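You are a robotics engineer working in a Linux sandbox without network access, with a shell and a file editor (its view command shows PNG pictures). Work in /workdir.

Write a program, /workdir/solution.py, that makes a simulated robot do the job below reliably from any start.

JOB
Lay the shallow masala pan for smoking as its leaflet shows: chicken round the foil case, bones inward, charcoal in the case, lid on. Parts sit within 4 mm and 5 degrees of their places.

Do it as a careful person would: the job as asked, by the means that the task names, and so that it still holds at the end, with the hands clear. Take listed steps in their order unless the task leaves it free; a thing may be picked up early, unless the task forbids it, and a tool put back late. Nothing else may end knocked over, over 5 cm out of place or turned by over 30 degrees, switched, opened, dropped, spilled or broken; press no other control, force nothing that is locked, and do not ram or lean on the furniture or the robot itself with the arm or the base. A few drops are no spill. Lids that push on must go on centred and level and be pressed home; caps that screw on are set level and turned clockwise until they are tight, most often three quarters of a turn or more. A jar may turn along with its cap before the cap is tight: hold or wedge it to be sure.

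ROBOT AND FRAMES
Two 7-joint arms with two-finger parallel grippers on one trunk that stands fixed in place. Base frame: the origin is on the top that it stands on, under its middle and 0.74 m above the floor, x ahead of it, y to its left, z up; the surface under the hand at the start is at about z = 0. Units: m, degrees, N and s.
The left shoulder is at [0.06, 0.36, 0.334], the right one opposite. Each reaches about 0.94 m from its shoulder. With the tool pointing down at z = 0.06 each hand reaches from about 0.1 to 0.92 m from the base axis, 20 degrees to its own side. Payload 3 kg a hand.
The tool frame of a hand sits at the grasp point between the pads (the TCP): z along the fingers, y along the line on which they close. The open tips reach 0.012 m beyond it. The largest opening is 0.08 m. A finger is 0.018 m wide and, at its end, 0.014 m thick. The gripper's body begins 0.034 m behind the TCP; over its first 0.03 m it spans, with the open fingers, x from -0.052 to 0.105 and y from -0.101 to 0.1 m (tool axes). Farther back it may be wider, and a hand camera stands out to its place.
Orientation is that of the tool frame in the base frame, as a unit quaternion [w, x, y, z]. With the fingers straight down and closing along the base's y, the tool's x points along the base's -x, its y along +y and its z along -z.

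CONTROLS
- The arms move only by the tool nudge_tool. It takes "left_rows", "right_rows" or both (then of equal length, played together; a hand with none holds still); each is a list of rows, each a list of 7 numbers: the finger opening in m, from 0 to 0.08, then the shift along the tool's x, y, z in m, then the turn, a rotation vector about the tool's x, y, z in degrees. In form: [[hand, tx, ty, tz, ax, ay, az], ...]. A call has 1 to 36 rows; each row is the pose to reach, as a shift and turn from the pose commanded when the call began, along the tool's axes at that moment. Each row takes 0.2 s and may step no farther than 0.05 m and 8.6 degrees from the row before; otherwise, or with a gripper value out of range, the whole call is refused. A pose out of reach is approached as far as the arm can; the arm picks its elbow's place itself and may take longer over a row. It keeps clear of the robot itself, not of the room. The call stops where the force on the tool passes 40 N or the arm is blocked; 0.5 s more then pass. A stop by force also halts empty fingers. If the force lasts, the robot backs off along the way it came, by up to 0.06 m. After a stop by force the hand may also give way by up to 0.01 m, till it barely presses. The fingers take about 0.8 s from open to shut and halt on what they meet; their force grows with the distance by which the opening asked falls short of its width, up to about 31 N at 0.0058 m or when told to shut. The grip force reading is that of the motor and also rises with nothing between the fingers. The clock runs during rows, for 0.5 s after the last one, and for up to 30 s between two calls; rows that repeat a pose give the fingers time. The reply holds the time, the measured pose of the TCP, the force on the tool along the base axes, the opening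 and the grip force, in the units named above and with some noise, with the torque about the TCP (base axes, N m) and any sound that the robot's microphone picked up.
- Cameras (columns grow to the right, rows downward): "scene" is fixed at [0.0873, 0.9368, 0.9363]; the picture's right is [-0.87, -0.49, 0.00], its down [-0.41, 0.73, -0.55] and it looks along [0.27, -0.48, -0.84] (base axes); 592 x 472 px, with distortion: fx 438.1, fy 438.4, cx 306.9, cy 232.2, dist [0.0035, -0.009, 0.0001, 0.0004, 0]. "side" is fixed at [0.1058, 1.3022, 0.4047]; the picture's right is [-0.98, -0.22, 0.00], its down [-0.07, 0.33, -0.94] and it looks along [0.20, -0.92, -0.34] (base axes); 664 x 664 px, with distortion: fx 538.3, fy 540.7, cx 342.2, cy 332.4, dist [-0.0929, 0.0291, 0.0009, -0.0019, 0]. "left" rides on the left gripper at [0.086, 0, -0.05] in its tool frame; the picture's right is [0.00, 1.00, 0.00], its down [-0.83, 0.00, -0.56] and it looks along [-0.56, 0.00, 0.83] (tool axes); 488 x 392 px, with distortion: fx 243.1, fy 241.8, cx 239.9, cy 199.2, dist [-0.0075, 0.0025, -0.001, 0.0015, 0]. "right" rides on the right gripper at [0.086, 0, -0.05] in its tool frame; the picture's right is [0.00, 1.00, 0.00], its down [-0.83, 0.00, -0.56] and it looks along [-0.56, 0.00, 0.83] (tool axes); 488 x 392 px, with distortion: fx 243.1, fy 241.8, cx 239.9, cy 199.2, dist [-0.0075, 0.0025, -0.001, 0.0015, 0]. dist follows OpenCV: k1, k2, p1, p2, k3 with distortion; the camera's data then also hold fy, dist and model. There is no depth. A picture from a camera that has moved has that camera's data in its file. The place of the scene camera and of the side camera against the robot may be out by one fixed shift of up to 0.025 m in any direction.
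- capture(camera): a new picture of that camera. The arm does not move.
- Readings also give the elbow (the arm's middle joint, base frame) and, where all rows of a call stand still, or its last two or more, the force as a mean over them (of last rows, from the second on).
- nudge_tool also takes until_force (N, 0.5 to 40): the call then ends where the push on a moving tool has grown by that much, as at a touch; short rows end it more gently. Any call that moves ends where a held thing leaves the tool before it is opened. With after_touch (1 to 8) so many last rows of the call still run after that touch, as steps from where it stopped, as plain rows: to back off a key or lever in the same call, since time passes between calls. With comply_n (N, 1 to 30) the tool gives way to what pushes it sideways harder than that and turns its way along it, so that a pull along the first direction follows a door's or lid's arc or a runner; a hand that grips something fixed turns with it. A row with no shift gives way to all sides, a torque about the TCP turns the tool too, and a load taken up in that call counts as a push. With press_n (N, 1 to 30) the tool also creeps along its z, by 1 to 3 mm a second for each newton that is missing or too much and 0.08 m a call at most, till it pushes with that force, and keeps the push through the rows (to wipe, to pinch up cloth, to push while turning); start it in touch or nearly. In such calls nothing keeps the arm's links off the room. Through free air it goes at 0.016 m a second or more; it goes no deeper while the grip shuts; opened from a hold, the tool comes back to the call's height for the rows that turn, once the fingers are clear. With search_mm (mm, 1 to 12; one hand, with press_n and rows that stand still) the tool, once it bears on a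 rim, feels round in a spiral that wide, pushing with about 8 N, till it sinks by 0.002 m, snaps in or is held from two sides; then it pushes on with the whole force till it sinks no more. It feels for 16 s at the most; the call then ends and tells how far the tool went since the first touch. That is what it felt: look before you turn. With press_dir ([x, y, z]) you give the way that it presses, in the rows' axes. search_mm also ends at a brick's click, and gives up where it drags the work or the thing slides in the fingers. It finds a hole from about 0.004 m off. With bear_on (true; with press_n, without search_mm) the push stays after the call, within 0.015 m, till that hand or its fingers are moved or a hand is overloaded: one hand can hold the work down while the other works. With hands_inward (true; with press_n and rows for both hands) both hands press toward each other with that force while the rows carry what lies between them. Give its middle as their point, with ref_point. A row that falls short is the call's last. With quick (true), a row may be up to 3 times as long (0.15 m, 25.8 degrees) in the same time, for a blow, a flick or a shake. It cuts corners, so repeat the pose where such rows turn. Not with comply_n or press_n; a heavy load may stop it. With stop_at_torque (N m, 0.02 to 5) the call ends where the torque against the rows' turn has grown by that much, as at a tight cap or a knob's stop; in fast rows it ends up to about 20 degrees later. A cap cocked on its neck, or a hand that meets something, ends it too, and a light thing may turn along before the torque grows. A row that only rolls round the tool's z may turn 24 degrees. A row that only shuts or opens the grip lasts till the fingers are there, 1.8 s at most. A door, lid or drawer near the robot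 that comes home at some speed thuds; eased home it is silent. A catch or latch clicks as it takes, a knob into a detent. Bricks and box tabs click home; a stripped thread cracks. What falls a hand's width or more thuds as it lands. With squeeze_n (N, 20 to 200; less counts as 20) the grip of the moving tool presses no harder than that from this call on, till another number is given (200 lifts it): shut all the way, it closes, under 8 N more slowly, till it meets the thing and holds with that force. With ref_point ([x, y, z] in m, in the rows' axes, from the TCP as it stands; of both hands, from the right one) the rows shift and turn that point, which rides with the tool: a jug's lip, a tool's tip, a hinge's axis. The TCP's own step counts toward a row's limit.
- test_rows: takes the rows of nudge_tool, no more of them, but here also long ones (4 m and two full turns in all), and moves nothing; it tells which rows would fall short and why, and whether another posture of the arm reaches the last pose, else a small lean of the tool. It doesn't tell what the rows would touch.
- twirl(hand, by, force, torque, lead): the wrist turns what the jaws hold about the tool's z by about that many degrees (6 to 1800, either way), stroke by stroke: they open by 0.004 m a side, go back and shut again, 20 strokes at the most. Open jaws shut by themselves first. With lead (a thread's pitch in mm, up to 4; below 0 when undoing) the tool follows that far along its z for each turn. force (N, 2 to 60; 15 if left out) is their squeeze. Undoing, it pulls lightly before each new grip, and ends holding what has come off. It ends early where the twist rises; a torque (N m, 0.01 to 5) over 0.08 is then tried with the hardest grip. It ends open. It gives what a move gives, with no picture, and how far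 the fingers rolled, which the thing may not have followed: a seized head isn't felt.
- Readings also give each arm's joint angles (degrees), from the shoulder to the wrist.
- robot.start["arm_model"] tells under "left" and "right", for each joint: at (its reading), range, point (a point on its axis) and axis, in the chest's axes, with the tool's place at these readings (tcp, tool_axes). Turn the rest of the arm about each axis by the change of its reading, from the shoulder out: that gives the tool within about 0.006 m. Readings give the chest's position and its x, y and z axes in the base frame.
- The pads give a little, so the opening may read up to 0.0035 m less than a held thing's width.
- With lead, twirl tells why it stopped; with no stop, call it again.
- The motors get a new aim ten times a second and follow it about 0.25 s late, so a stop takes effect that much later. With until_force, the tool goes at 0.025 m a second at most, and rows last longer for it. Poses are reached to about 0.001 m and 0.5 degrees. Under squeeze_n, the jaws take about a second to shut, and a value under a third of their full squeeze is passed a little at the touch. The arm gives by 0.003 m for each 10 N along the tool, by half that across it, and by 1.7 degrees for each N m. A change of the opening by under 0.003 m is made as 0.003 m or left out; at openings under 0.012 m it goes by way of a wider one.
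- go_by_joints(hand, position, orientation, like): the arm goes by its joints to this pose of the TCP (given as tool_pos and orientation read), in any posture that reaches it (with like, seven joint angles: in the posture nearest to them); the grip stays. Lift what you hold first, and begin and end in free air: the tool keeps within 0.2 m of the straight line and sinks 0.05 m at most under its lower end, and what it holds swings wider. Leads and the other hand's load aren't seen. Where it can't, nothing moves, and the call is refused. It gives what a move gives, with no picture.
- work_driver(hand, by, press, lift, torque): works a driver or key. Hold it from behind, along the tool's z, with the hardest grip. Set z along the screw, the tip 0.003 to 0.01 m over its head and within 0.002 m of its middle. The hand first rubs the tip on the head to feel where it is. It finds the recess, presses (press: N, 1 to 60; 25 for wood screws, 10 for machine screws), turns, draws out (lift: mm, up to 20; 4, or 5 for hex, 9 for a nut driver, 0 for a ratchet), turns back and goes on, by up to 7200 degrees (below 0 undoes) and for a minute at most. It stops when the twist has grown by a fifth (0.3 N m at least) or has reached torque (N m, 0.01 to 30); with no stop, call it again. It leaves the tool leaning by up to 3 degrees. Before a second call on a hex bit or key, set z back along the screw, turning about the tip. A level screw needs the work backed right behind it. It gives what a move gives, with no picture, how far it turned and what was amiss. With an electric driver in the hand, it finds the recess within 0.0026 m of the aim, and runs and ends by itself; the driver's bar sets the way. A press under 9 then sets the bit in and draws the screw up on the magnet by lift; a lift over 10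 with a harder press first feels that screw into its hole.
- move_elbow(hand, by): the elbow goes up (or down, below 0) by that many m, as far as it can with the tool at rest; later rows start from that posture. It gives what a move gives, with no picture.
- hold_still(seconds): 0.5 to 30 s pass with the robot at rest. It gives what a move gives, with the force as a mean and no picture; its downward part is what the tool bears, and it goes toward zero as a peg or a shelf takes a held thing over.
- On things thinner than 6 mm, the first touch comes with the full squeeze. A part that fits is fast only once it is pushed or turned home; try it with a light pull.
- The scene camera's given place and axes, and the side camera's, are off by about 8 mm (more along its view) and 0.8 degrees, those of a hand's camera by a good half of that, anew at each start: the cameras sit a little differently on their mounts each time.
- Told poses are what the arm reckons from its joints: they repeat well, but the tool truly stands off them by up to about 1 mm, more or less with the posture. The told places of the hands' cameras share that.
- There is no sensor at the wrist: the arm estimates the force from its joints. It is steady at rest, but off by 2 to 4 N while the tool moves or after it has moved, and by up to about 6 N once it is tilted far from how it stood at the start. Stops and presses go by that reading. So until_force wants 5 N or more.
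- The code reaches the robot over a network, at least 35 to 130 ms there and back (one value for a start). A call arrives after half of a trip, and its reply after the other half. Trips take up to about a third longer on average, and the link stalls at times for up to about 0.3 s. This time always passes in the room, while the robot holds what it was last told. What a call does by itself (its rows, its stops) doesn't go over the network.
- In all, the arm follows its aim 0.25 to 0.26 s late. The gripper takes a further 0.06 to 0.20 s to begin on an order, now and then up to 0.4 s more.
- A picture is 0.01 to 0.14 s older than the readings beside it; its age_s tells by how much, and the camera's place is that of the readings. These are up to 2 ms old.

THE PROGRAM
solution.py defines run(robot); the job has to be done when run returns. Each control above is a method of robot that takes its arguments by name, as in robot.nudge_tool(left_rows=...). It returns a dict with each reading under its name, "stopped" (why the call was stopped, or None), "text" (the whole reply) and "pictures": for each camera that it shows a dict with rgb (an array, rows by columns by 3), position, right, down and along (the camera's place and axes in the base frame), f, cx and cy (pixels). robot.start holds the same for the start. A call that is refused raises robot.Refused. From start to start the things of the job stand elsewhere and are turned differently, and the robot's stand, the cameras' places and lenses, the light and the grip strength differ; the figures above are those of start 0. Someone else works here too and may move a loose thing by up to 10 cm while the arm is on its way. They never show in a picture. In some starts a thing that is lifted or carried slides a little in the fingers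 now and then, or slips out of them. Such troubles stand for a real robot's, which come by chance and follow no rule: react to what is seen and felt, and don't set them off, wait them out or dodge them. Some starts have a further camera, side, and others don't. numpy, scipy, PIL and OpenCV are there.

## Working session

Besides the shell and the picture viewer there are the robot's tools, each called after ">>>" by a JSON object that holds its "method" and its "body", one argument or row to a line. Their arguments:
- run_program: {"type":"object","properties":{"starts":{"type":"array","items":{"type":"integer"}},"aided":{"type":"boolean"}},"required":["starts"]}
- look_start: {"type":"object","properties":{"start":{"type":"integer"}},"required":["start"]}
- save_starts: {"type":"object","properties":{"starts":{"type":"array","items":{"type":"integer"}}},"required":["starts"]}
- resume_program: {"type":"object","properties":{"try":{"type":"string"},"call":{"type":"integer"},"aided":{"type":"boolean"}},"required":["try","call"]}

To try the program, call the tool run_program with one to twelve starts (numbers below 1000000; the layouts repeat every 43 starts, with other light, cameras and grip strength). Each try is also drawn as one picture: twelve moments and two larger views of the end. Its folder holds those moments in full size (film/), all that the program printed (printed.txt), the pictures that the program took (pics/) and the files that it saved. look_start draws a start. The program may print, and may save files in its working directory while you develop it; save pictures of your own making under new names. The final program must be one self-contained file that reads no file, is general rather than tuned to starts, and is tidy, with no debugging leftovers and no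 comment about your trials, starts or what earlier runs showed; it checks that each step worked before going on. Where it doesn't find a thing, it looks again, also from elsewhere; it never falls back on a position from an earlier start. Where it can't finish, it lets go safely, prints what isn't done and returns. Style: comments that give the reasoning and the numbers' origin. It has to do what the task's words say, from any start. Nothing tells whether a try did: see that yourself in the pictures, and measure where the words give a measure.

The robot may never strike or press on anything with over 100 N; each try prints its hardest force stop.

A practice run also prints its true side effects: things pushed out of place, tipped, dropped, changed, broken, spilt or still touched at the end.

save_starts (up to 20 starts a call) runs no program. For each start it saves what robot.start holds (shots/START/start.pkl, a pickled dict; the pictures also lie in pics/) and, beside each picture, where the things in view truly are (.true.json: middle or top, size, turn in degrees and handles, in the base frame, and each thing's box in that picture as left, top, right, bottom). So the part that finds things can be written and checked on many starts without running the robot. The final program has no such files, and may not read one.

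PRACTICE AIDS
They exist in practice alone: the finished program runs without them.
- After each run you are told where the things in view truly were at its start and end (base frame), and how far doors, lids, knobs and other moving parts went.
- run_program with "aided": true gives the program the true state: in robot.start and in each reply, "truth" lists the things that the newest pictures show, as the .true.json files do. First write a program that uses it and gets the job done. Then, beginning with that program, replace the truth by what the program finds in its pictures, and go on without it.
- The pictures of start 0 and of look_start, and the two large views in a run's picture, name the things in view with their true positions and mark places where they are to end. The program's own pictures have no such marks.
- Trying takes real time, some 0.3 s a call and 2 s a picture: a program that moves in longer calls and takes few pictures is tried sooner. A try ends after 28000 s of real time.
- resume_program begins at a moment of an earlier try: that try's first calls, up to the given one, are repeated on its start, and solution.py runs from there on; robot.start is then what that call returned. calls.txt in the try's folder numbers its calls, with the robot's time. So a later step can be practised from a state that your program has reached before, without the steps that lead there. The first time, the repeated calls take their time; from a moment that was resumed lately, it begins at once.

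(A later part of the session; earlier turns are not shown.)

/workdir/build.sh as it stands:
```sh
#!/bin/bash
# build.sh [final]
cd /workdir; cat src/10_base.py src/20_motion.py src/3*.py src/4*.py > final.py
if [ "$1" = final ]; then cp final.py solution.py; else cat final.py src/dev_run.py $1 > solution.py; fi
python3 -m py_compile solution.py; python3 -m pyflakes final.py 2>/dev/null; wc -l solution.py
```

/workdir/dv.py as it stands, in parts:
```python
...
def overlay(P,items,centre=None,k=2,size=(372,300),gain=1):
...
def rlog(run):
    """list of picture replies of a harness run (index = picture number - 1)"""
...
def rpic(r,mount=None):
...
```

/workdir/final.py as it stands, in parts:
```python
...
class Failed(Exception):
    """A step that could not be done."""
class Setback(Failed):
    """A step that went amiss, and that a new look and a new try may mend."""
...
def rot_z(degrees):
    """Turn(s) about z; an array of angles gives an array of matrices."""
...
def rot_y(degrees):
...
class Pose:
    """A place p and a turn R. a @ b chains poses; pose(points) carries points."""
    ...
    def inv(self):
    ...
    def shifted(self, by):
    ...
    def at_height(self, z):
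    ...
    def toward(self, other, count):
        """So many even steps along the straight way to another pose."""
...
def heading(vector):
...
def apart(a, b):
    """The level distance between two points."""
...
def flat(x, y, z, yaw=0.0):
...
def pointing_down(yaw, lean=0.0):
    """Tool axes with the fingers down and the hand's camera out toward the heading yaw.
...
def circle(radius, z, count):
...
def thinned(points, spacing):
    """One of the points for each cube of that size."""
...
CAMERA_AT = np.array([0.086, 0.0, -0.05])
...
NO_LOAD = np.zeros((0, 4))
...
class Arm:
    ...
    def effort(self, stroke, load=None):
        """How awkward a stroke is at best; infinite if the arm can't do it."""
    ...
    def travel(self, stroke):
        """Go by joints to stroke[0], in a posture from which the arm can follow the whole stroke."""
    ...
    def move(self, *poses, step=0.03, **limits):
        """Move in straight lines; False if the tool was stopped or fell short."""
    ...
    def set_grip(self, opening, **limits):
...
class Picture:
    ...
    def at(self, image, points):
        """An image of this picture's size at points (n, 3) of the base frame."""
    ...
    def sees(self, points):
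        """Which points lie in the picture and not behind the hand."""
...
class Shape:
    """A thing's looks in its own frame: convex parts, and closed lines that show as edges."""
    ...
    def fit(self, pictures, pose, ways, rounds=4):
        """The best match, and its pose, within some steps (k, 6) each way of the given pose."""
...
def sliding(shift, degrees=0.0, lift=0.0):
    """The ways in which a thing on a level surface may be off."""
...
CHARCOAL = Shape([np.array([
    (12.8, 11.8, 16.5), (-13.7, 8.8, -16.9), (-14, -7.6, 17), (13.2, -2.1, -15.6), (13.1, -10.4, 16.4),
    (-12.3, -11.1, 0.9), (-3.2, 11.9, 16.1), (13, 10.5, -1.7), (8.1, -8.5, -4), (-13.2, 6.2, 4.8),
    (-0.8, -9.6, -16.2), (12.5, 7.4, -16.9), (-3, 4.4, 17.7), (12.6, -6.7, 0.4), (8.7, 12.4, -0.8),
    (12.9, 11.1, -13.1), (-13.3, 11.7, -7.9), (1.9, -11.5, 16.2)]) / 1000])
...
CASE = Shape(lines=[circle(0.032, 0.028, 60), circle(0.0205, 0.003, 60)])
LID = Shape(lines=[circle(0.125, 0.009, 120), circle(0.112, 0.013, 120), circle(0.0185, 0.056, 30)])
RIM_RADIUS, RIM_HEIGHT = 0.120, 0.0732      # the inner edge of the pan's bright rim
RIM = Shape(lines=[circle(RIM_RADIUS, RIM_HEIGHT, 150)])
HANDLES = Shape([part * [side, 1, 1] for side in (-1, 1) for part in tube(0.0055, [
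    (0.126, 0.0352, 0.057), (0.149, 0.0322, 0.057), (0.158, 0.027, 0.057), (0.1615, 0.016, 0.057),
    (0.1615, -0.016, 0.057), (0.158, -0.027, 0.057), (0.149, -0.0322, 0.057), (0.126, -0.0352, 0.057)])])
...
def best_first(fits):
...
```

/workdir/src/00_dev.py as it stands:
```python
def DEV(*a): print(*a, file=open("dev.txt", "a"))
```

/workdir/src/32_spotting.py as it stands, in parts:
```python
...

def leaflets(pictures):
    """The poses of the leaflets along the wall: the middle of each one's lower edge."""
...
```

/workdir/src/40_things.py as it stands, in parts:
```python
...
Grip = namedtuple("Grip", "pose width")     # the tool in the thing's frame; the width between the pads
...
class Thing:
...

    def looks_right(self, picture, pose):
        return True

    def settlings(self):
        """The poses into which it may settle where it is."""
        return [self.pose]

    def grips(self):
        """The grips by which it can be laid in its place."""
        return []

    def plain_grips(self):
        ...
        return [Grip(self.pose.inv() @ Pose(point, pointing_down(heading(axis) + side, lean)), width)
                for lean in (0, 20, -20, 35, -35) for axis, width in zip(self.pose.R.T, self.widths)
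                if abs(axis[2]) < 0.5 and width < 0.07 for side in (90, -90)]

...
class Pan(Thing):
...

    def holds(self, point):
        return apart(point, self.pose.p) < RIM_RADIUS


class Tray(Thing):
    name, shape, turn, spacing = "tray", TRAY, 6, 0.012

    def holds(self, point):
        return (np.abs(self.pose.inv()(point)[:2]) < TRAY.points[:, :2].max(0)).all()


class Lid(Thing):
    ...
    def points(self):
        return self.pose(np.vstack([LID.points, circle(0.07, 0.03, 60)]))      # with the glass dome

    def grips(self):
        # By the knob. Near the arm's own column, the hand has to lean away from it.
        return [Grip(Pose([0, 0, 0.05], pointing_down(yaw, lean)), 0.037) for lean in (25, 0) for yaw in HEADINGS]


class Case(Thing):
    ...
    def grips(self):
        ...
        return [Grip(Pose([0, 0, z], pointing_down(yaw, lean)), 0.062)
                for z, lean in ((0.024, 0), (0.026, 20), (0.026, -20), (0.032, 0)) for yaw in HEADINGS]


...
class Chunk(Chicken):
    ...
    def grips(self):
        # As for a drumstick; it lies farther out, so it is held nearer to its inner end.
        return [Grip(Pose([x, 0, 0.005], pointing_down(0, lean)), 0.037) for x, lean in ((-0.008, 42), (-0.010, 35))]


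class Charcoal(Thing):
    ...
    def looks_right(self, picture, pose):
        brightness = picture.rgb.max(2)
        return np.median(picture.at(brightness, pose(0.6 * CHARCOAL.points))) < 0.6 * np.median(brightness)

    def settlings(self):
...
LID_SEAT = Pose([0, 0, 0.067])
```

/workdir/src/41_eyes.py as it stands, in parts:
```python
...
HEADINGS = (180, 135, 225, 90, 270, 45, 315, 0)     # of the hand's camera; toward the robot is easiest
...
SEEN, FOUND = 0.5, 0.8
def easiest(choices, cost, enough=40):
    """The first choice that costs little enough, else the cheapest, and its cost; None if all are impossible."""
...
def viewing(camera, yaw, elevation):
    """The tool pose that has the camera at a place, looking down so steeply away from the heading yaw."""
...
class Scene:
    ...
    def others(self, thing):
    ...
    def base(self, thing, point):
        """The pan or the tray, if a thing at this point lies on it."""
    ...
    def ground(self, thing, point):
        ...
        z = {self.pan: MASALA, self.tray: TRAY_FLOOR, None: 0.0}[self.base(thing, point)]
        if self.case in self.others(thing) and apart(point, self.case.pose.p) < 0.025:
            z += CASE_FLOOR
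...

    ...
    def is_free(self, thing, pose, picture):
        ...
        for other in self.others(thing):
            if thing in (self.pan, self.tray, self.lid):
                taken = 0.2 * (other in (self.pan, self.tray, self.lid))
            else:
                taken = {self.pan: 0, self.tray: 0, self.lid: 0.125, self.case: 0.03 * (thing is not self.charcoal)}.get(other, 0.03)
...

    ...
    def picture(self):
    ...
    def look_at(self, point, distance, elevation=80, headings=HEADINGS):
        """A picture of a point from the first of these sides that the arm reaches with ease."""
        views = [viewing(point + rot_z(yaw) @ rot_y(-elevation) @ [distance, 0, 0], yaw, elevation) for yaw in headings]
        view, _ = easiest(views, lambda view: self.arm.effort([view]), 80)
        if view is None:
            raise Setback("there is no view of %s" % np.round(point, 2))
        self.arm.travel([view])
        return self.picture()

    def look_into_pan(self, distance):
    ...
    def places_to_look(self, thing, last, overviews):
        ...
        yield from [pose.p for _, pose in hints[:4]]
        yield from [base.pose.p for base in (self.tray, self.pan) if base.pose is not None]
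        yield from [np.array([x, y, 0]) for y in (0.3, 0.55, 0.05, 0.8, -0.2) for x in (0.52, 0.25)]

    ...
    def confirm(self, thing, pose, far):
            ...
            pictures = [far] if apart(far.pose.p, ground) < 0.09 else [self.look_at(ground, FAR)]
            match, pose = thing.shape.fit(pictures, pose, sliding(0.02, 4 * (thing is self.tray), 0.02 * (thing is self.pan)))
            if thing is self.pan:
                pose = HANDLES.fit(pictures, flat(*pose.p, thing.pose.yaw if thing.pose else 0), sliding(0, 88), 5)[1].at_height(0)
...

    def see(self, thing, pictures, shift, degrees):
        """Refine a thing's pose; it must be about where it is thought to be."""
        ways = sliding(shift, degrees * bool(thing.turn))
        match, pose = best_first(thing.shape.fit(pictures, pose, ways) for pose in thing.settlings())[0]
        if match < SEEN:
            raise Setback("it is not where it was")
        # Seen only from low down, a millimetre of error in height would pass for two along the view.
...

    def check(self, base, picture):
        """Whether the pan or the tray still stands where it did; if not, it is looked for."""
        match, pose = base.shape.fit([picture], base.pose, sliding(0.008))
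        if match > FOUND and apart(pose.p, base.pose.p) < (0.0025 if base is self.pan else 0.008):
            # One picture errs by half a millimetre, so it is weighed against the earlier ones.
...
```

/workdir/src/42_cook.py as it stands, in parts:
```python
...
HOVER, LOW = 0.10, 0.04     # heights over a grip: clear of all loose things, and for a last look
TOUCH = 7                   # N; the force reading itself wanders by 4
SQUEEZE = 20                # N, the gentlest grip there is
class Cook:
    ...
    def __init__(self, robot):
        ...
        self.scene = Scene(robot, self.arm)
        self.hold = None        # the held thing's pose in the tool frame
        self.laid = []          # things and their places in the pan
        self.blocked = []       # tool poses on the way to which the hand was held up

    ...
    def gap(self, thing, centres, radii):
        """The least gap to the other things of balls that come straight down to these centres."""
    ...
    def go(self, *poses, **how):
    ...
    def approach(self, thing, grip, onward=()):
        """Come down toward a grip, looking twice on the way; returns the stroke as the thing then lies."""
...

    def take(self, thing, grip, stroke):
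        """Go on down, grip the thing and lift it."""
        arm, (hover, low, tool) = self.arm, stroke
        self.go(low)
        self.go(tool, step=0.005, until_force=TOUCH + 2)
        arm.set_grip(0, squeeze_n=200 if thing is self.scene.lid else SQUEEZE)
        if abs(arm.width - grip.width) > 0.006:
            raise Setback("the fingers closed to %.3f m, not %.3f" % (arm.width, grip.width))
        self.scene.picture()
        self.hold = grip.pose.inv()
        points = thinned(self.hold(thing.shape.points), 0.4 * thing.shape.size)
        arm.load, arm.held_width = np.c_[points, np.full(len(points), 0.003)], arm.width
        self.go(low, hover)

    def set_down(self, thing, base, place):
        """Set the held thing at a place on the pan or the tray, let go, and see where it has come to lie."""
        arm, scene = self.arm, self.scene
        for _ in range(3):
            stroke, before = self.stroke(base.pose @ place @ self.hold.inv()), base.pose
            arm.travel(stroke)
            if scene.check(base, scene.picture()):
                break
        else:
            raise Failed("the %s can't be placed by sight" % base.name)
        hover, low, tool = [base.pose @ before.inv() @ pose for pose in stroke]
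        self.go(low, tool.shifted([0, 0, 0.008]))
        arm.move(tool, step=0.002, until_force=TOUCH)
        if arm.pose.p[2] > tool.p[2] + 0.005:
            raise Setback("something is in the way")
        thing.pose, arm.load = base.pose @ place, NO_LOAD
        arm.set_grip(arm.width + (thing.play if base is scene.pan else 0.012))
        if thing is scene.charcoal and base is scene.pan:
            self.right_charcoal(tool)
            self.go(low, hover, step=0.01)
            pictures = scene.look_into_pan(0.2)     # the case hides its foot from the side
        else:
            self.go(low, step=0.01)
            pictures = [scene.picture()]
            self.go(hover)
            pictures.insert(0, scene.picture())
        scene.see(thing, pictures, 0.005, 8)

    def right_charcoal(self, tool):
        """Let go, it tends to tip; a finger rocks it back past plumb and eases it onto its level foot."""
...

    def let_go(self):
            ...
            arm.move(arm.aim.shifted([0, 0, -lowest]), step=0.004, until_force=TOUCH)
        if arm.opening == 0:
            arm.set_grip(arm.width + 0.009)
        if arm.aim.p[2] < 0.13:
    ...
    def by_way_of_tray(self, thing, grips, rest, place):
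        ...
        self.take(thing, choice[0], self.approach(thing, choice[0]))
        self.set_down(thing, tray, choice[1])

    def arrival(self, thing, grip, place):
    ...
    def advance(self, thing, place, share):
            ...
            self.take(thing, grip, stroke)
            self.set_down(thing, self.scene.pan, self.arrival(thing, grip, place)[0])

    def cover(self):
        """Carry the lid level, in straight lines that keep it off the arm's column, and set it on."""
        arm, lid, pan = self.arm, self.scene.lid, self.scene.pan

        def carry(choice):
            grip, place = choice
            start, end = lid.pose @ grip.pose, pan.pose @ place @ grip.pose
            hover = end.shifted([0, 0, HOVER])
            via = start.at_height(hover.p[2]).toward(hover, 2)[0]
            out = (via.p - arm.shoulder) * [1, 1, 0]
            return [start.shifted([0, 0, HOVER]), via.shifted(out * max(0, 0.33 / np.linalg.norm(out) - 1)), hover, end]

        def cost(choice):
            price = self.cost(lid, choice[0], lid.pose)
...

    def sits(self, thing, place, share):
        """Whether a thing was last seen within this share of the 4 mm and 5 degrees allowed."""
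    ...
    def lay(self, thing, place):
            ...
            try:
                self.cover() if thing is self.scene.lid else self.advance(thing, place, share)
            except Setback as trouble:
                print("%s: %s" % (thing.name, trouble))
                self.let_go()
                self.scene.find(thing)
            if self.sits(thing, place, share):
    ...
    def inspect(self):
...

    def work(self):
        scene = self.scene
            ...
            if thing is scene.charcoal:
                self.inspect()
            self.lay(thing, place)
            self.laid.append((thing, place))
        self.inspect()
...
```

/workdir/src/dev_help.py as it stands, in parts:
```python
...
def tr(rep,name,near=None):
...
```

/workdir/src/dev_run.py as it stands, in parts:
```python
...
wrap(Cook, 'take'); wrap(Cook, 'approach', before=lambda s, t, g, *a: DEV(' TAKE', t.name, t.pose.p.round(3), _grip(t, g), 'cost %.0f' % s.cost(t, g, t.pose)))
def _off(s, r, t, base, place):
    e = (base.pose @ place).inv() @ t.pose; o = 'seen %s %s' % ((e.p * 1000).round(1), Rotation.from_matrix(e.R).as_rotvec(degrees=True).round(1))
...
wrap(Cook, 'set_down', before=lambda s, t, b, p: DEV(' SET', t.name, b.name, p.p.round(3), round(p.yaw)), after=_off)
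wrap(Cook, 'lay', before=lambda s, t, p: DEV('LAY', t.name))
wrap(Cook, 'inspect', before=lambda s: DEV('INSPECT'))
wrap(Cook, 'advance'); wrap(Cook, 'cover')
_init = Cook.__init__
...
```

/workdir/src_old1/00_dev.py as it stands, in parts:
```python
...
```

```bash
cd /workdir && cp -r src src_old2 && python3 - <<'EOF'
import re
def sub(path, old, new, count=1):
    s = open(path).read()
    assert s.count(old) >= 1, (path, old[:60])
    open(path, 'w').write(s.replace(old, new, count))

# ---- things
sub('src/40_things.py', '''    def grips(self):
        """The grips by which it can be laid in its place."""''', '''    def ways(self, shift, degrees):
        """The ways in which it may be off where it is."""
        return sliding(shift, degrees * bool(self.turn))

    def grips(self):
        """The grips by which it can be laid in its place."""''')
sub('src/40_things.py', "for lean in (0, 20, -20, 35, -35) for axis", "for lean in (0, 20, -20, 35, -35, 50, -50) for axis")
sub('src/40_things.py', '''    def holds(self, point):
        return apart(point, self.pose.p) < RIM_RADIUS
''', '''    def holds(self, point):
        return apart(point, self.pose.p) < RIM_RADIUS

    def hides(self, point, camera):
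        """The share of a point's surroundings that its wall hides from a camera."""
        sight = np.linspace(point + circle(0.025, 0, 8), camera, 100)
        inside = np.linalg.norm((sight - self.pose.p)[..., :2], axis=2) < RIM_RADIUS + 0.003
        crossing = (inside != inside[0]) & (sight[..., 2] < RIM_HEIGHT)
        return np.mean(crossing.any(0) & (inside[0] == self.holds(point)))
''')
sub('src/40_things.py', '''      # with the glass dome
''', '''      # with the glass dome

    def ways(self, shift, degrees):
        # Off the top it may also hang askew, or sit up on the pan's rim.
        return np.diag([shift] * 3 + [0.05] * 3)[:5] if self.pose.p[2] > 0.01 else sliding(shift)
''')
sub('src/40_things.py', '''                for z, lean in ((0.024, 0), (0.026, 20), (0.026, -20), (0.032, 0)) for yaw in HEADINGS]''',
 '''                for z, lean in ((0.024, 0), (0.026, 20), (0.026, -20), (0.026, 35), (0.026, 45), (0.032, 0))
                for yaw in HEADINGS]''')
sub('src/40_things.py', '''        # As for a drumstick; it lies farther out, so it is held nearer to its inner end.
        return [Grip(Pose([x, 0, 0.005], pointing_down(0, lean)), 0.037) for x, lean in ((-0.008, 42), (-0.010, 35))]''',
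'''        # As for a drumstick; it lies farther out, so it is held nearer to its inner end.
        # The high grip is for where its neighbours leave the fingers no room.
        return [Grip(Pose([x, 0, z], pointing_down(0, lean)), 0.037)
                for x, z, lean in ((-0.008, 0.005, 42), (-0.010, 0.005, 35), (-0.008, 0.011, 42))]''')

# ---- eyes
sub('src/41_eyes.py', '''        """A picture of a point from the first of these sides that the arm reaches with ease."""
        views = [viewing(point + rot_z(yaw) @ rot_y(-elevation) @ [distance, 0, 0], yaw, elevation) for yaw in headings]
        view, _ = easiest(views, lambda view: self.arm.effort([view]), 80)
        if view is None:
            raise Setback("there is no view of %s" % np.round(point, 2))
        self.arm.travel([view])
        return self.picture()
''', '''        """A picture of a point from the first of these sides that has a clear view and is easy to reach."""
        def cost(view):
            return self.arm.effort([view]) + (400 * self.pan.hides(point, view(CAMERA_AT)) if self.pan.pose else 0)
        for slope in elevation + np.array([0, -12, 20, -24, 35]):
            view, _ = easiest([viewing(point + rot_z(yaw) @ rot_y(-slope) @ [distance, 0, 0], yaw, slope)
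                               for yaw in headings], cost, 80)
            if view:
                self.arm.travel([view])
                return self.picture()
        raise Setback("there is no view of %s" % np.round(point, 2))
''')
sub('src/41_eyes.py', '''        yield from [base.pose.p for base in (self.tray, self.pan) if base.pose is not None]
''', '''        if self.tray.pose and self.pan.pose:
            yield from [self.tray.pose.p, self.pan.pose.p, *self.pan.pose(circle(0.16, 0, 4))]
''')
sub('src/41_eyes.py', '''        ways = sliding(shift, degrees * bool(thing.turn))
        match, pose = best_first(thing.shape.fit(pictures, pose, ways) for pose in thing.settlings())[0]
        if match < SEEN:
''', '''        match, pose = best_first(thing.shape.fit(pictures, pose, thing.ways(shift, degrees))
                                 for pose in thing.settlings())[0]
        # It may have been moved between the pictures, so each of them has to show it.
        if match < SEEN or min(thing.shape.match([picture], pose)[0] for picture in pictures) < 0.5 * match - 0.15:
''')
sub('src/41_eyes.py', '''        match, pose = base.shape.fit([picture], base.pose, sliding(0.008))
''', '''        near, wide = [base.shape.fit([picture], base.pose, sliding(shift)) for shift in (0.0015, 0.008)]
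        match, pose = near if near[0] > 0.85 * wide[0] else wide        # a rim has a second edge
''')
s = open('src/41_eyes.py').read()
s += '''
    def see_held_lid(self, picture, expected):
        """The lid's pose in the fingers. It may have slid along the pads and swung about its knob."""
        x, y, z = self.arm.pose.R.T
        swing = np.radians(25) * y
        slides = np.array([[*0.008 * x, 0, 0, 0], [*0.008 * z, 0, 0, 0],
                           [*np.cross(swing, expected.p - self.arm.pose.p), *swing]])
        self.lid.pose = expected
        match, self.lid.pose = best_first(LID.fit([picture], pose, self.lid.ways(0.004, 0))
                                          for pose in (expected, LID.fit([picture], expected, slides)[1]))[0]
        if match < FOUND:
            raise Setback("it is not where it was in the fingers")

    def arrangement(self):
        """Where the chicken lies against the pan's handles; the glass lid hides neither."""
        pictures = self.look_into_pan(0.24)
        pan = HANDLES.fit(pictures, self.pan.pose, sliding(0.01, 4))[1]
        return np.array([pan.inv()(piece.shape.fit(pictures, piece.pose, sliding(0.008, 8))[1].p)
                         for piece in self.chicken])
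'''
open('src/41_eyes.py', 'w').write(s)
EOF
grep -n "lid" runs/030_start11/dev.txt | cut -c1-170 | tail -12; ls runs | tr '\n' ' '
```

```text
44:41 52s  FIND lid
50:46 63s   confirm lid True [0.16, 1.8] [0.2481 0.154  0.    ] yaw 0.0 tilt 0 ERR -0.9 -0.0 yaw 0.0 (true z 0.0290 tilt 0)
822:663 780s LAY lid
823:663 780s  TAKE lid [0.248 0.154 0.   ] yaw 135 lean 25 width 0.037 cost 11
830:670 793s   see lid [1.73] [0.2477 0.1545 0.    ] yaw 0.0 tilt 0 ERR -1.3 0.5 yaw 0.0 (true z 0.0290 tilt 0)
833:672 794s   see lid [1.53] [0.2476 0.1546 0.    ] yaw 0.0 tilt 0 ERR -1.4 0.6 yaw 0.0 (true z 0.0290 tilt 0)
840:678 805s  SET lid pan [0.    0.    0.067] 72
851:688 813s   see lid [1.43] [0.2987 0.4656 0.067 ] yaw 71.2 tilt 0 ERR -0.3 -0.4 yaw 0.0 (true z 0.0960 tilt 0)
852:688 813s  LAID lid seen [0.6 1.1 0. ] [0. 0. 0.] TRUE [ 0.  0. 29.] yaw 0 tilt 0
004_start1 005_start1 006_start1 007_start1 008_start1 009_start1 010_start1 011_start1 012_start1 013_start33 014_start34 015_start36 016_start34 017_start34 018_start34 019_start34 020_start11 021_start11 022_start34 023_start34 024_start34 025_start21 026_start172 026_start176 026_start179 026_start187 026_start189 026_start201 026_start204 026_start205 026_start208 026_start212 027_start11 028_start11 028_start3 029_start11 030_start11 030_start14 030_start29 030_start5 031_start11 032_start11 033_start11 034_start11 035_start11 036_start11 036_start3 037_start11 038_start12 038_start15 
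```

```bash
cd /workdir && cat dv.py dry.py fake.py | head -150
```

```text
import glob,pickle,json,sys
for f in ['src/00_dev.py','src/10_base.py','src/20_motion.py']+sorted(glob.glob('src/[3-7]*.py'))+['src/dev_help.py']: exec(compile(open(f).read(),f,'exec'))
from mont import mont
def log(run): return pickle.load(open(glob.glob(f'runs/{run}_*/log.pkl')[0],'rb'))
def toolpose(r):
    w,x,y,z=r['left_orientation']; return Pose(r['left_tool_pos'],Rotation.from_quat([x,y,z,w]).as_matrix())
def pic(r,mount=Pose()):
    # fingers ride with the told camera
    return Picture(r['pictures']['left'],mount,hand_in_view(toolpose(r),r['left_grip_width']))
def mstr(m): return (m.p*1000).round(1),Rotation.from_matrix(m.R).as_rotvec(degrees=True).round(2)
def bgr(P): return P.rgb.clip(0,255).astype(np.uint8)[...,::-1].copy()
def overlay(P,items,centre=None,k=2,size=(372,300),gain=1):
    u,v=P.project(centre) if centre is not None else (P.rgb.shape[1]/2,P.rgb.shape[0]/2)
    M=np.array([[k,0,size[0]/2-u*k],[0,k,size[1]/2-v*k]]); im=cv2.warpAffine((bgr(P)*float(gain)).clip(0,255).astype(np.uint8),M,size,flags=cv2.INTER_CUBIC)
    for (S,pose),c in zip(items,[(255,0,255),(0,255,0),(255,255,0)]*20):
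        for q in P.project(pose(S.outline(P,pose)[0]))@M[:,:2].T+M[:,2]: cv2.circle(im,tuple(np.round(q).astype(int)),0,c,1)
    return im
_M={}
def mount_of(run):
    if run in _M: return _M[run]
    Ls=log(run); t=[tr(r,'masala') for _,r in Ls if tr(r,'masala')][0]; c=np.array(t['centre'][:2])
    Ps=[pic(r) for tag,r in Ls if any(k in tag for k in ('overview','calib','pan ',' set',' over')) and np.linalg.norm(np.array(r['left_tool_pos'][:2])-c)<0.3 and tr(r,'masala')]
    Ps=[P for P in Ps if P.sees(circle(0.12,0.075,50)+np.r_[c,0]).mean()>0.4]
    _M[run]=calibrate(Ps,c)[0]; return _M[run]
def err(T,F): return np.r_[(T.inv()(F.p)*1000),(F.yaw-T.yaw+180)%360-180]
def edge_targets(P,S,pose,reach=2.5):
    pts,d=S.outline(P,pose)
    if not len(pts): return pts,d,d
    a=np.arctan2(d[:,1],d[:,0])/2; n=np.c_[np.cos(a),np.sin(a)]; px=P.project(pose(pts)); o=np.arange(-reach,reach+.01,0.125)
    v=(sample(P.edges,px[:,None]+o[:,None]*n[:,None])*d[:,None]).sum(-1); v=ndimage.gaussian_filter1d(v,3,axis=1); k=v.argmax(1)
    ok=(v.max(1)>0.6)&(k>0)&(k<len(o)-1)
    return pts[ok],n[ok],(px+o[k][:,None]*n)[ok]
def logs(run): return {int(f.split('start')[1].split('/')[0]):dict(pickle.load(open(f,'rb'))) for f in sorted(glob.glob(f'runs/{run}_*/log.pkl'))}
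def DEV(*a): pass
def rlog(run):
    """list of picture replies of a harness run (index = picture number - 1)"""
    import os
    d=glob.glob(f'runs/{run}*/log.pkl')[0]; out=[]
    fs=sorted((f for f in glob.glob(d[:-7]+'pics/*_left.png') if not os.path.basename(f).startswith('000')),key=lambda f:int(os.path.basename(f).split('_')[0]))
    L=pickle.load(open(d,'rb'))
    if len(fs)!=len(L): print('pictures',len(fs),'log',len(L))
    for (tag,r),f in zip(L,fs): r['file']=f; r['tag']=tag; out.append(r)
    return [None]+out
def rpic(r,mount=None):
    data=dict(r['pictures']['left']); data['rgb']=cv2.imread(r['file'])[...,::-1]
    return Picture(data,mount or Pose(*r['mount']),hand_in_view(toolpose(r),r['left_grip_width']))
from d11 import *
import time
def dry(s,c=None):
    c=c or cook(s); S=c.scene; out=[]
    def approach(t,g,onward=()): c._g=g; w=t.pose@g.pose; out.append('%s[%d/%.0f c%.0f]'%(t.name[:3],round(np.degrees(np.arcsin(w.R[2,0]))),g.pose.p[0]*1000,c.cost(t,g,t.pose))); return [w]*3
    def set_down(t,b,p):
        t.pose=b.pose@p; out[-1]+='>%s%.0f'%('' if b is S.pan else 'TRAY',c.cost(t,c._g,t.pose) if t is not S.lid else 0)
    c.approach=approach; c.take=lambda *a:None; c.set_down=set_down; c.inspect=lambda:None; c.let_go=lambda:None
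    def nofind(t): raise Failed('setback')
    S.find=nofind; S.survey=lambda:None; c.arm.move=lambda *a,**k:True; c.arm.set_grip=lambda *a,**k:None; c.room.arms['right'].travel=lambda *a:None
    t0=time.time()
    try: c.work()
    except Failed as e: out.append('FAILED '+str(e))
    print(s,'%.0fs'%(time.time()-t0),' '.join(out),flush=True)
if __name__=='__main__':
  for s in eval(sys.argv[1]): dry(s)
import pickle,json,glob,numpy as np
class Fake:
    class Refused(Exception): pass
    def __init__(s,n): s.start=pickle.load(open(f'shots/{n}/start.pkl','rb'))
```

```bash
cd /workdir && diff -rq src src_old2; diff src/41_eyes.py src_old2/41_eyes.py | grep -c '^[<>]'; diff src/40_things.py src_old2/40_things.py | grep -c '^[<>]'; cat d11.py | head -40
```

```text
Files src/40_things.py and src_old2/40_things.py differ
Files src/41_eyes.py and src_old2/41_eyes.py differ
49
24
from dv import *
from truth import things
from fake import Fake
def cook(s,pan=None):
    c=Cook(Fake(s)); R=c.room.arms['right']; q,cost=R.options([PARKED]); R.reply=dict(R.reply); R.reply['right_joint angles']=q[cost.argmin()]
    T=things(s); g=lambda k:[t for t in T if k in t['name']]; S=c.scene
    p=g('masala')[0]; S.pan.pose=flat(*(pan or p['centre'][:2]),0,(p['yaw']+90)%180-90)
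    c.room.leaflets=[flat(0.53,p['centre'][1]+0.19,0)]
    for th,t in zip(S.chicken,g('drumstick')+g('thigh')): th.pose=tpose(t)
    m=np.mean([t.pose.p for t in S.chicken],0); S.tray.pose=flat(m[0],m[1],0,S.chicken[0].pose.yaw)
    S.lid.pose=tpose(g('lid')[0]).at_height(0); S.case.pose=tpose(g('case')[0]).at_height(0); S.charcoal.pose=flat(*g('charcoal')[0]['centre'][:2],0,g('charcoal')[0]['yaw'])@Charcoal.rests[0]
    return c
if __name__=='__main__':
 for s,pan in ((1,None),(18,None),(17,None),(33,None),(29,None),(1,[0.24,0.42])):
  c=cook(s,pan); print(s,c.scene.pan.pose.p)
  for lean in (35,42,45):
    print('  ',lean,[int(min(999,min(c.arm.effort(st) for st in c.strokes(c.scene.pan.pose@p@Pose([-0.004,0,0.004],pointing_down(0,lean)))))) for K,p in STEPS[1:-1]],
      'tray',[int(min(999,c.arm.effort(c.strokes(t.pose@Pose([-0.004,0,0.004],pointing_down(0,lean)))[0]))) for t in c.scene.chicken])
```

```bash
cd /workdir && python3 - <<'EOF'
def sub(path, old, new, count=1):
    s = open(path).read()
    assert s.count(old) >= 1, (path, old[:60])
    open(path, 'w').write(s.replace(old, new, count))
def between(path, a, b, new):
    s = open(path).read(); i = s.index(a); j = s.index(b, i)
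    open(path, 'w').write(s[:i] + new + s[j:])
C = 'src/42_cook.py'
sub(C, '''        self.hold = None        # the held thing's pose in the tool frame
''', '''        self.held = None        # the thing in the hand
        self.hold = None        # and its pose in the tool frame
''')
between(C, "    def take(self", "    def right_charcoal", '''    def take(self, thing, grip, stroke):
        """Go on down, grip the thing and lift it."""
        arm, (hover, low, tool) = self.arm, stroke
        self.go(low)
        self.go(tool, step=0.005, until_force=TOUCH + 2)
        arm.set_grip(0, squeeze_n=200 if thing is self.scene.lid else SQUEEZE)
        if abs(arm.width - grip.width) > 0.006:
            raise Setback("the fingers closed to %.3f m, not %.3f" % (arm.width, grip.width))
        # The fingers centre it between them; any miss along the pads stays.
        self.held, self.hold = thing, (grip.pose @ Pose(tool.inv()(arm.pose.p) * [1, 0, 1])).inv()
        points = thinned(self.hold(thing.shape.points), 0.4 * thing.shape.size)
        arm.load, arm.held_width = np.c_[points, np.full(len(points), 0.003)], arm.width
        self.go(low, hover)

    def way_down(self, base, place):
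        """Bring the held thing over a place on the pan or the tray; returns the stroke and the picture."""
        for _ in range(3):
            stroke, before = self.stroke(base.pose @ place @ self.hold.inv()), base.pose
            self.arm.travel(stroke)
            picture = self.scene.picture()
            if self.scene.check(base, picture):
                return [base.pose @ before.inv() @ pose for pose in stroke], picture
        raise Failed("the %s can't be placed by sight" % base.name)

    def way_to_seat(self, place):
        """As way_down, for the lid. Its skirt has 1.5 mm of play, so it is seen in one picture with the rim."""
        arm, lid, pan = self.arm, self.scene.lid, self.scene.pan
        for _ in range(3):
            _, picture = self.way_down(pan, place)
            expected = arm.pose @ self.hold
            self.scene.see_held_lid(picture, expected)
            self.hold = arm.pose.inv() @ lid.pose
            distance, angle = lid.pose.gap(expected)
            if distance < 0.005 and angle < 3:
                rim = RIM.fit([picture], pan.pose, sliding(0.0015))[1]
                # Let go just above its seat, it drops in; a skirt that rubs under the stiff arm jerks the pan.
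                return self.stroke((rim @ place @ self.hold.inv()).shifted([0, 0, 0.002]))
        raise Setback("it keeps sliding in the fingers")

    def set_down(self, stroke):
        """Lower the held thing along a stroke, let go, and see where it has come to lie."""
        arm, scene, thing, (hover, low, tool) = self.arm, self.scene, self.held, stroke
        in_pan = scene.pan.holds(tool.p)
        self.go(low, step=0.02)
        arm.move(tool.shifted([0, 0, 0.008]), step=0.004, until_force=TOUCH + 2)
        if arm.pose.p[2] < tool.p[2] + 0.01:
            arm.move(tool, step=0.002, until_force=TOUCH)
        if arm.pose.p[2] > tool.p[2] + 0.005:
            raise Setback("something is in the way")
        thing.pose, self.held, arm.load = tool @ self.hold, None, NO_LOAD
        arm.set_grip(arm.width + (thing.play if in_pan else 0.012))
        if thing is scene.charcoal and in_pan:
            self.right_charcoal(tool)
            self.go(low, hover, step=0.01)
            pictures = scene.look_into_pan(0.2)     # the case hides its foot from the side
        else:
            self.go(low, step=0.01)
            pictures = [scene.picture()]
            self.go(hover)
            pictures.insert(0, scene.picture())
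        scene.see(thing, pictures, 0.005, 8)

''')
sub(C, '''        if arm.opening == 0:
''', '''        if self.held:
            self.held.pose, self.held = arm.pose @ self.hold, None      # where to look for it first
        if arm.opening == 0:
''')
sub(C, "self.set_down(thing, tray, choice[1])", "self.set_down(self.way_down(tray, choice[1])[0])")
sub(C, "self.set_down(thing, self.scene.pan, self.arrival(thing, grip, place)[0])", "self.set_down(self.way_down(self.scene.pan, self.arrival(thing, grip, place)[0])[0])")
between(C, "    def cover(self", "    def sits(self", '''    def move_lid(self, place):
        """Carry the lid level, in straight lines that keep it off the arm's column, and set it down."""
        arm, lid, pan = self.arm, self.scene.lid, self.scene.pan

        def carry(choice):
            grip, place = choice
            start, end = lid.pose @ grip.pose, pan.pose @ place @ grip.pose
            via = start.toward(end, 2)[0].at_height(max(start.p[2], end.p[2]) + HOVER)
            out = (via.p - arm.shoulder) * [1, 1, 0]
            via = via.shifted(out * max(0, 0.33 / np.linalg.norm(out) - 1))
            return [start.shifted([0, 0, HOVER]), via, end.shifted([0, 0, HOVER]), end]

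        def cost(choice):
            price = self.cost(lid, choice[0], lid.pose)
            return price + arm.effort([lid.pose.shifted([0, 0, HOVER]) @ choice[0].pose, lid.pose @ choice[0].pose,
                                       *carry(choice)]) if np.isfinite(price) else price
        # The hand turns about as the arm swings round its column.
        goal = pan.pose @ place
        swing = heading(goal.p - arm.shoulder) - heading(lid.pose.p - arm.shoulder)
        choice, _ = easiest([(grip, place @ flat(0, 0, 0, lid.pose.yaw + share * swing - goal.yaw))
                             for share in (1, 0.5, 0) for grip in lid.grips()], cost, 90)
        if choice is None:
            raise Setback("there is no way to carry it")
        way = carry(choice)
        self.take(lid, choice[0], self.approach(lid, choice[0], way))
        if place is LID_SEAT:
            arm.move(*way[1:-1], step=0.02)     # if it falls short, way_to_seat goes on by joints
            self.set_down(self.way_to_seat(choice[1]))
        else:
            self.go(*way[1:-1], step=0.02)
            self.set_down(self.stroke(way[-1]))

''')
sub(C, "self.cover() if thing", "self.move_lid(place) if thing")
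sub(C, '''        self.inspect()
        self.lay(scene.lid, LID_SEAT)
''', '''        self.cover()

''')
sub(C, '''    def work(self):''', '''    def cover(self):
        """Put the lid on. If the chicken has shifted meanwhile, lift it off again and put that right."""
        scene, aside = self.scene, self.scene.lid.pose
        for _ in range(3):
            self.inspect()
            before = scene.arrangement()
            self.lay(scene.lid, LID_SEAT)
            if np.median(np.linalg.norm(scene.arrangement() - before, axis=1)) < 0.0015:
                return
            self.lay(scene.lid, scene.pan.pose.inv() @ aside)
        raise Failed("the chicken keeps shifting under the lid")

    def work(self):''')
sub(C, "        self.cover()\n\n\n\n", "        self.cover()\n\n\n")

E = 'src/41_eyes.py'
sub(E, '''        if self.case in self.others(thing) and apart''', '''        if thing is self.lid and self.pan.holds(point):
            z = LID_SEAT.p[2]
        elif self.case in self.others(thing) and apart''')
sub(E, '''            if thing in (self.pan, self.tray, self.lid):
                taken = 0.2 * (other in (self.pan, self.tray, self.lid))
''', '''            if thing in (self.pan, self.tray, self.lid):
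                taken = 0.2 * (thing is not self.lid and other in (self.pan, self.tray, self.lid))
''')
sub(E, '''            match, pose = thing.shape.fit(pictures, pose, sliding(0.02, 4 * (thing is self.tray), 0.02 * (thing is self.pan)))
''', '''            match, pose = thing.shape.fit(pictures, pose, sliding(0.02, 4 * (thing is self.tray), 0.02 * (thing is self.pan)))
''')
T = 'src/40_things.py'
sub(T, '''    def ways(self, shift, degrees):
        # Off the top''', '''    def looks_right(self, picture, pose):
        return is_black(picture, pose(circle(0.014, 0.056, 30)))       # its knob

    def ways(self, shift, degrees):
        # Off the top''')
sub(T, '''        brightness = picture.rgb.max(2)
        return np.median(picture.at(brightness, pose(0.6 * CHARCOAL.points))) < 0.6 * np.median(brightness)
''', '''        return is_black(picture, pose(0.6 * CHARCOAL.points))
''')
sub('src/32_spotting.py', '''def leaflets(pictures):''', '''def is_black(picture, points):
    brightness = picture.rgb.max(2)
    return np.median(picture.at(brightness, points)) < 0.6 * np.median(brightness)


def leaflets(pictures):''')

H = 'src/dev_run.py'
between(H, "def _off(", "wrap(Cook, 'lay'", '''def _off(s, r, stroke):
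    t, (base, place) = STATE['thing'], STATE['goal']
    e = (base.pose @ place).inv() @ t.pose; o = 'seen %s %s' % ((e.p * 1000).round(1), Rotation.from_matrix(e.R).as_rotvec(degrees=True).round(1))
    T = [u for u in STATE['truth'] if KEY.get(t.name, t.name) in u['name']]; P = [u for u in STATE['truth'] if 'masala' in u['name']]
    if T and P and base is s.scene.pan:
        u = min(T, key=lambda u: apart(u['centre'], t.pose.p)); G = flat(*P[0]['centre'][:2], 0, (P[0]['yaw'] + 90) % 180 - 90) @ place
        o += ' TRUE %s yaw %.0f tilt %s' % ((G.inv()(u['centre']) * 1000).round(1), (u['yaw'] - G.yaw + 180) % 360 - 180 if t.turn else 0, u['tilt'])
    DEV(' LAID' if base is s.scene.pan else ' STAGED', t.name, o)
def _wd(s, b, p): STATE['goal'] = (b, p); DEV(' SET', s.held.name, b.name, p.p.round(3), round(p.yaw))
wrap(Cook, 'way_down', before=_wd)
wrap(Cook, 'set_down', before=lambda s, st: STATE.update(thing=s.held), after=_off)
wrap(Scene, 'see_held_lid', after=lambda s, r, p, e: DEV('  held lid', STATE['fits'], ((s.lid.pose.p - e.p) * 1000).round(1), round(s.lid.pose.gap(e)[1], 1)))
def _arr(s, r):
    DEV('  arrangement', (np.linalg.norm(r - STATE['arr'], axis=1) * 1000).round(1) if 'arr' in STATE else ''); STATE['arr'] = r
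wrap(Scene, 'arrangement', after=_arr)
''')
sub(H, "wrap(Cook, 'advance'); wrap(Cook, 'cover')", "wrap(Cook, 'advance'); wrap(Cook, 'move_lid')")
sub('dry.py', '''    def set_down(t,b,p):
        t.pose=b.pose@p; out[-1]+='>%s%.0f'%('' if b is S.pan else 'TRAY',c.cost(t,c._g,t.pose) if t is not S.lid else 0)
''', '''    def way_down(b,p):
        t=c._t; t.pose=b.pose@p; out[-1]+='>%s%.0f'%('' if b is S.pan else 'TRAY',c.cost(t,c._g,t.pose) if t is not S.lid else 0); return [None]
    c.way_down=way_down; c.way_to_seat=lambda p:way_down(S.pan,p); set_down=lambda s:None; S.arrangement=lambda:np.zeros((9,3))
''')
sub('dry.py', "c._g=g;", "c._g=g; c._t=t;")
EOF
./build.sh; python3 dry.py "[5,29]"
cat > k1.py <<'EOF'
from dv import *
for run in ['026_start172','026_start179','026_start187','026_start204','030_start14','030_start29','030_start5','030_start11']:
    try: L=rlog(run)
    except Exception as e: print(run,'x'); continue
    o=[]
    for r in L[1:]:
        t=tr(r,'lid') if 'truth' in r else None
        if t and ('find' in r['tag'] or 'overv' in r['tag']):
            P=rpic(r); pts=tpose(t).at_height(0)(circle(0.014,0.056,30))
            if P.sees(pts).all(): b=P.rgb.max(2); o.append(round(float(np.median(P.at(b,pts))/np.median(b)),2))
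    print(run,o[:10])
EOF
python3 k1.py
```

```text
1607 solution.py
5 24s foi[20/0 c2]>15 dru[35/-2 c4]>102 dru[42/-1 c4]>55 dru[42/-1 c4]>19 dru[42/-1 c6]>71 dru[42/-1 c6]>11 dru[35/-2 c6]>122 chu[42/-8 c20]>41 chu[42/-8 c13]>12 chu[0/0 c6]>TRAY4 chu[42/-8 c4]>26 cha[-20/0 c6]>TRAY3 cha[54/0 c27]>TRAY2 cha[0/0 c3]>168 lid[25/0 c10]>0
29 14s foi[20/0 c40]>6 dru[35/-2 c63]>30 dru[35/-2 c124]>19 dru[20/0 c13]>TRAY6 dru[35/-2 c26]>25 dru[35/0 c78]>TRAY4 dru[35/-2 c26]>21 dru[35/0 c54]>TRAY4 dru[35/-2 c26]>21 dru[20/0 c15]>TRAY6 dru[35/-2 c26]>21 chu[35/-10 c40]>24 chu[35/0 c83]>TRAY4 chu[35/-10 c31]>25 chu[20/0 c15]>TRAY6 chu[35/-10 c31]>24 cha[0/0 c14]>TRAY10 cha[54/0 c9]>TRAY55 cha[0/0 c9]>17 lid[25/0 c26]>0Traceback (most recent call last):
  File "/workdir/k1.py", line 9, in <module>
    P=rpic(r); pts=tpose(t).at_height(0)(circle(0.014,0.056,30))
  File "/workdir/dv.py", line 46, in rpic
    return Picture(data,mount or Pose(*r['mount']),hand_in_view(toolpose(r),r['left_grip_width']))
                                       ~^^^^^^^^^
KeyError: 'mount'
```

```bash
cd /workdir && sed -i "s/mount or Pose(\*r\['mount'\])/mount or Pose(*r.get('mount',()))/" dv.py && python3 k1.py; wc -l src/[1-4]*.py
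```

```text
026_start172 [0.64]
026_start179 [0.64]
026_start187 [0.63]
026_start204 []
030_start14 [0.54, 0.36, 0.43, 0.58, 0.34, 0.54, 0.43, 0.49]
030_start29 [0.72, 0.56, 0.8, 0.32]
030_start5 [0.67, 0.4, 0.4, 0.57, 0.64, 0.36, 0.39, 0.41, 0.28]
030_start11 [0.62, 0.4, 0.49, 0.55, 0.42]
  119 src/10_base.py
  335 src/20_motion.py
  151 src/30_picture.py
   89 src/31_shapes.py
   69 src/32_spotting.py
  198 src/40_things.py
  235 src/41_eyes.py
  327 src/42_cook.py
 1523 total
```

```bash
cd /workdir && cat > k2.py <<'EOF'
from dv import *
KNOB=Shape(lines=LID.lines[2:])
ims=[]
for run in ['026_start172','026_start179','026_start187','030_start14','030_start29','030_start5','030_start11']:
    L=rlog(run); o=[]; o2=[]; first=True
    for r in L[1:]:
        t=tr(r,'lid') if 'truth' in r else None
        if ('find' in r['tag'] or 'look_into' in r['tag']) and 'truth' in r:
            P=rpic(r)
            if t and t['centre'][2]<0.05:
                pose=tpose(t).at_height(0)
                if P.sees(pose(KNOB.points)).all() and apart(P.pose.p,pose.p)<0.2:
                    m,pose=LID.fit([P],pose,sliding(0.008)); o.append((round(m,1),round(KNOB.fit([P],pose,sliding(0.003),2)[0],1)))
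                    if first: ims.append(overlay(P,[],pose.p,k=1.3,size=(280,240))); first=False
            p=tr(r,'masala')
            if p and (not t or t['centre'][2]<0.05) and apart(P.pose.p,p['centre'])<0.12:
                m,pose=LID.fit([P],flat(*p['centre'][:2],0.067),sliding(0.012)); o2.append((round(m,1),round(KNOB.fit([P],pose,sliding(0.003),2)[0],1)))
    print(run,o[:5],'bare pan',o2[:8])
cv2.imwrite('v/a.png',np.hstack(ims[:4]))
EOF
python3 k2.py
```

```text
026_start172 [] bare pan []
026_start179 [] bare pan []
026_start187 [] bare pan []
030_start14 [(1.9, 2.3), (1.4, 1.7), (1.7, 1.9), (1.7, 1.9)] bare pan [(0.5, 0.2), (0.6, 0.4), (0.5, 0.0), (1.2, 0.0), (0.9, 0.2), (0.4, 0.0), (1.2, 0.1), (0.7, 0.1)]
030_start29 [(1.7, 2.1), (1.3, 1.8), (1.5, 1.9)] bare pan [(0.6, 0.2), (0.6, 0.3), (0.5, 0.3), (0.4, 0.3)]
030_start5 [(1.8, 2.3), (1.3, 1.8), (1.7, 2.1), (1.8, 2.1)] bare pan [(0.5, 0.2), (0.6, 0.2), (0.7, 0.3), (0.7, 0.3), (0.7, 0.2), (0.6, 0.2)]
030_start11 [(1.8, 2.3)] bare pan [(0.5, 0.3), (0.6, 0.6), (0.7, 0.1), (0.5, 0.3), (0.6, 0.5), (0.6, 0.8), (0.3, 0.1), (0.4, 0.0)]
```

View /workdir/v/a.png

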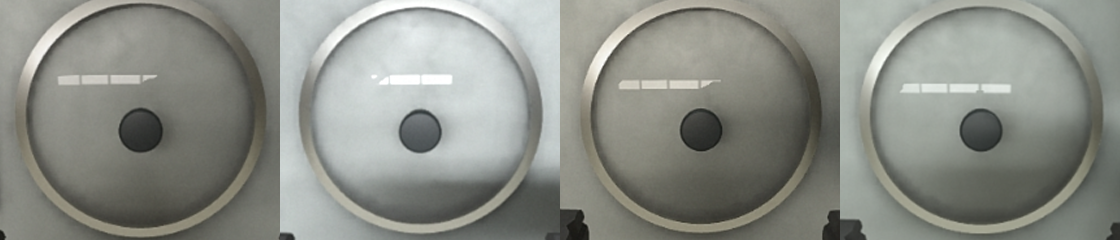

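```bash
cd /workdir && cat > ed.py <<'EOF'
def sub(path, old, new, count=1):
    s = open(path).read()
    assert s.count(old) >= 1, (path, old[:60])
    open(path, 'w').write(s.replace(old, new, count))
def between(path, a, b, new):
    s = open(path).read(); i = s.index(a); j = s.index(b, i)
    open(path, 'w').write(s[:i] + new + s[j:])
B,M,P,S,SP,T,E,C,H=['src/%s.py'%n for n in '10_base 20_motion 30_picture 31_shapes 32_spotting 40_things 41_eyes 42_cook dev_run'.split()]
EOF
python3 - <<'EOF'
from ed import *
sub(T, '''        return is_black(picture, pose(circle(0.014, 0.056, 30)))       # its knob
''', '''        return KNOB.fit([picture], pose, sliding(0.005))[0] > 1.1      # the pan's rim passes for its ring
''')
sub(T, '''        return is_black(picture, pose(0.6 * CHARCOAL.points))
''', '''        brightness = picture.rgb.max(2)
        return np.median(picture.at(brightness, pose(0.6 * CHARCOAL.points))) < 0.6 * np.median(brightness)
''')
between(SP, "def is_black", "def leaflets", "")
sub(S, '''LID = Shape(lines=[circle(0.125, 0.009, 120), circle(0.112, 0.013, 120), circle(0.0185, 0.056, 30)])''',
'''KNOB = Shape(lines=[circle(0.0185, 0.056, 30)])
LID = Shape(lines=[circle(0.125, 0.009, 120), circle(0.112, 0.013, 120), *KNOB.lines])''')
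EOF
./build.sh
```

```text
1604 solution.py
```

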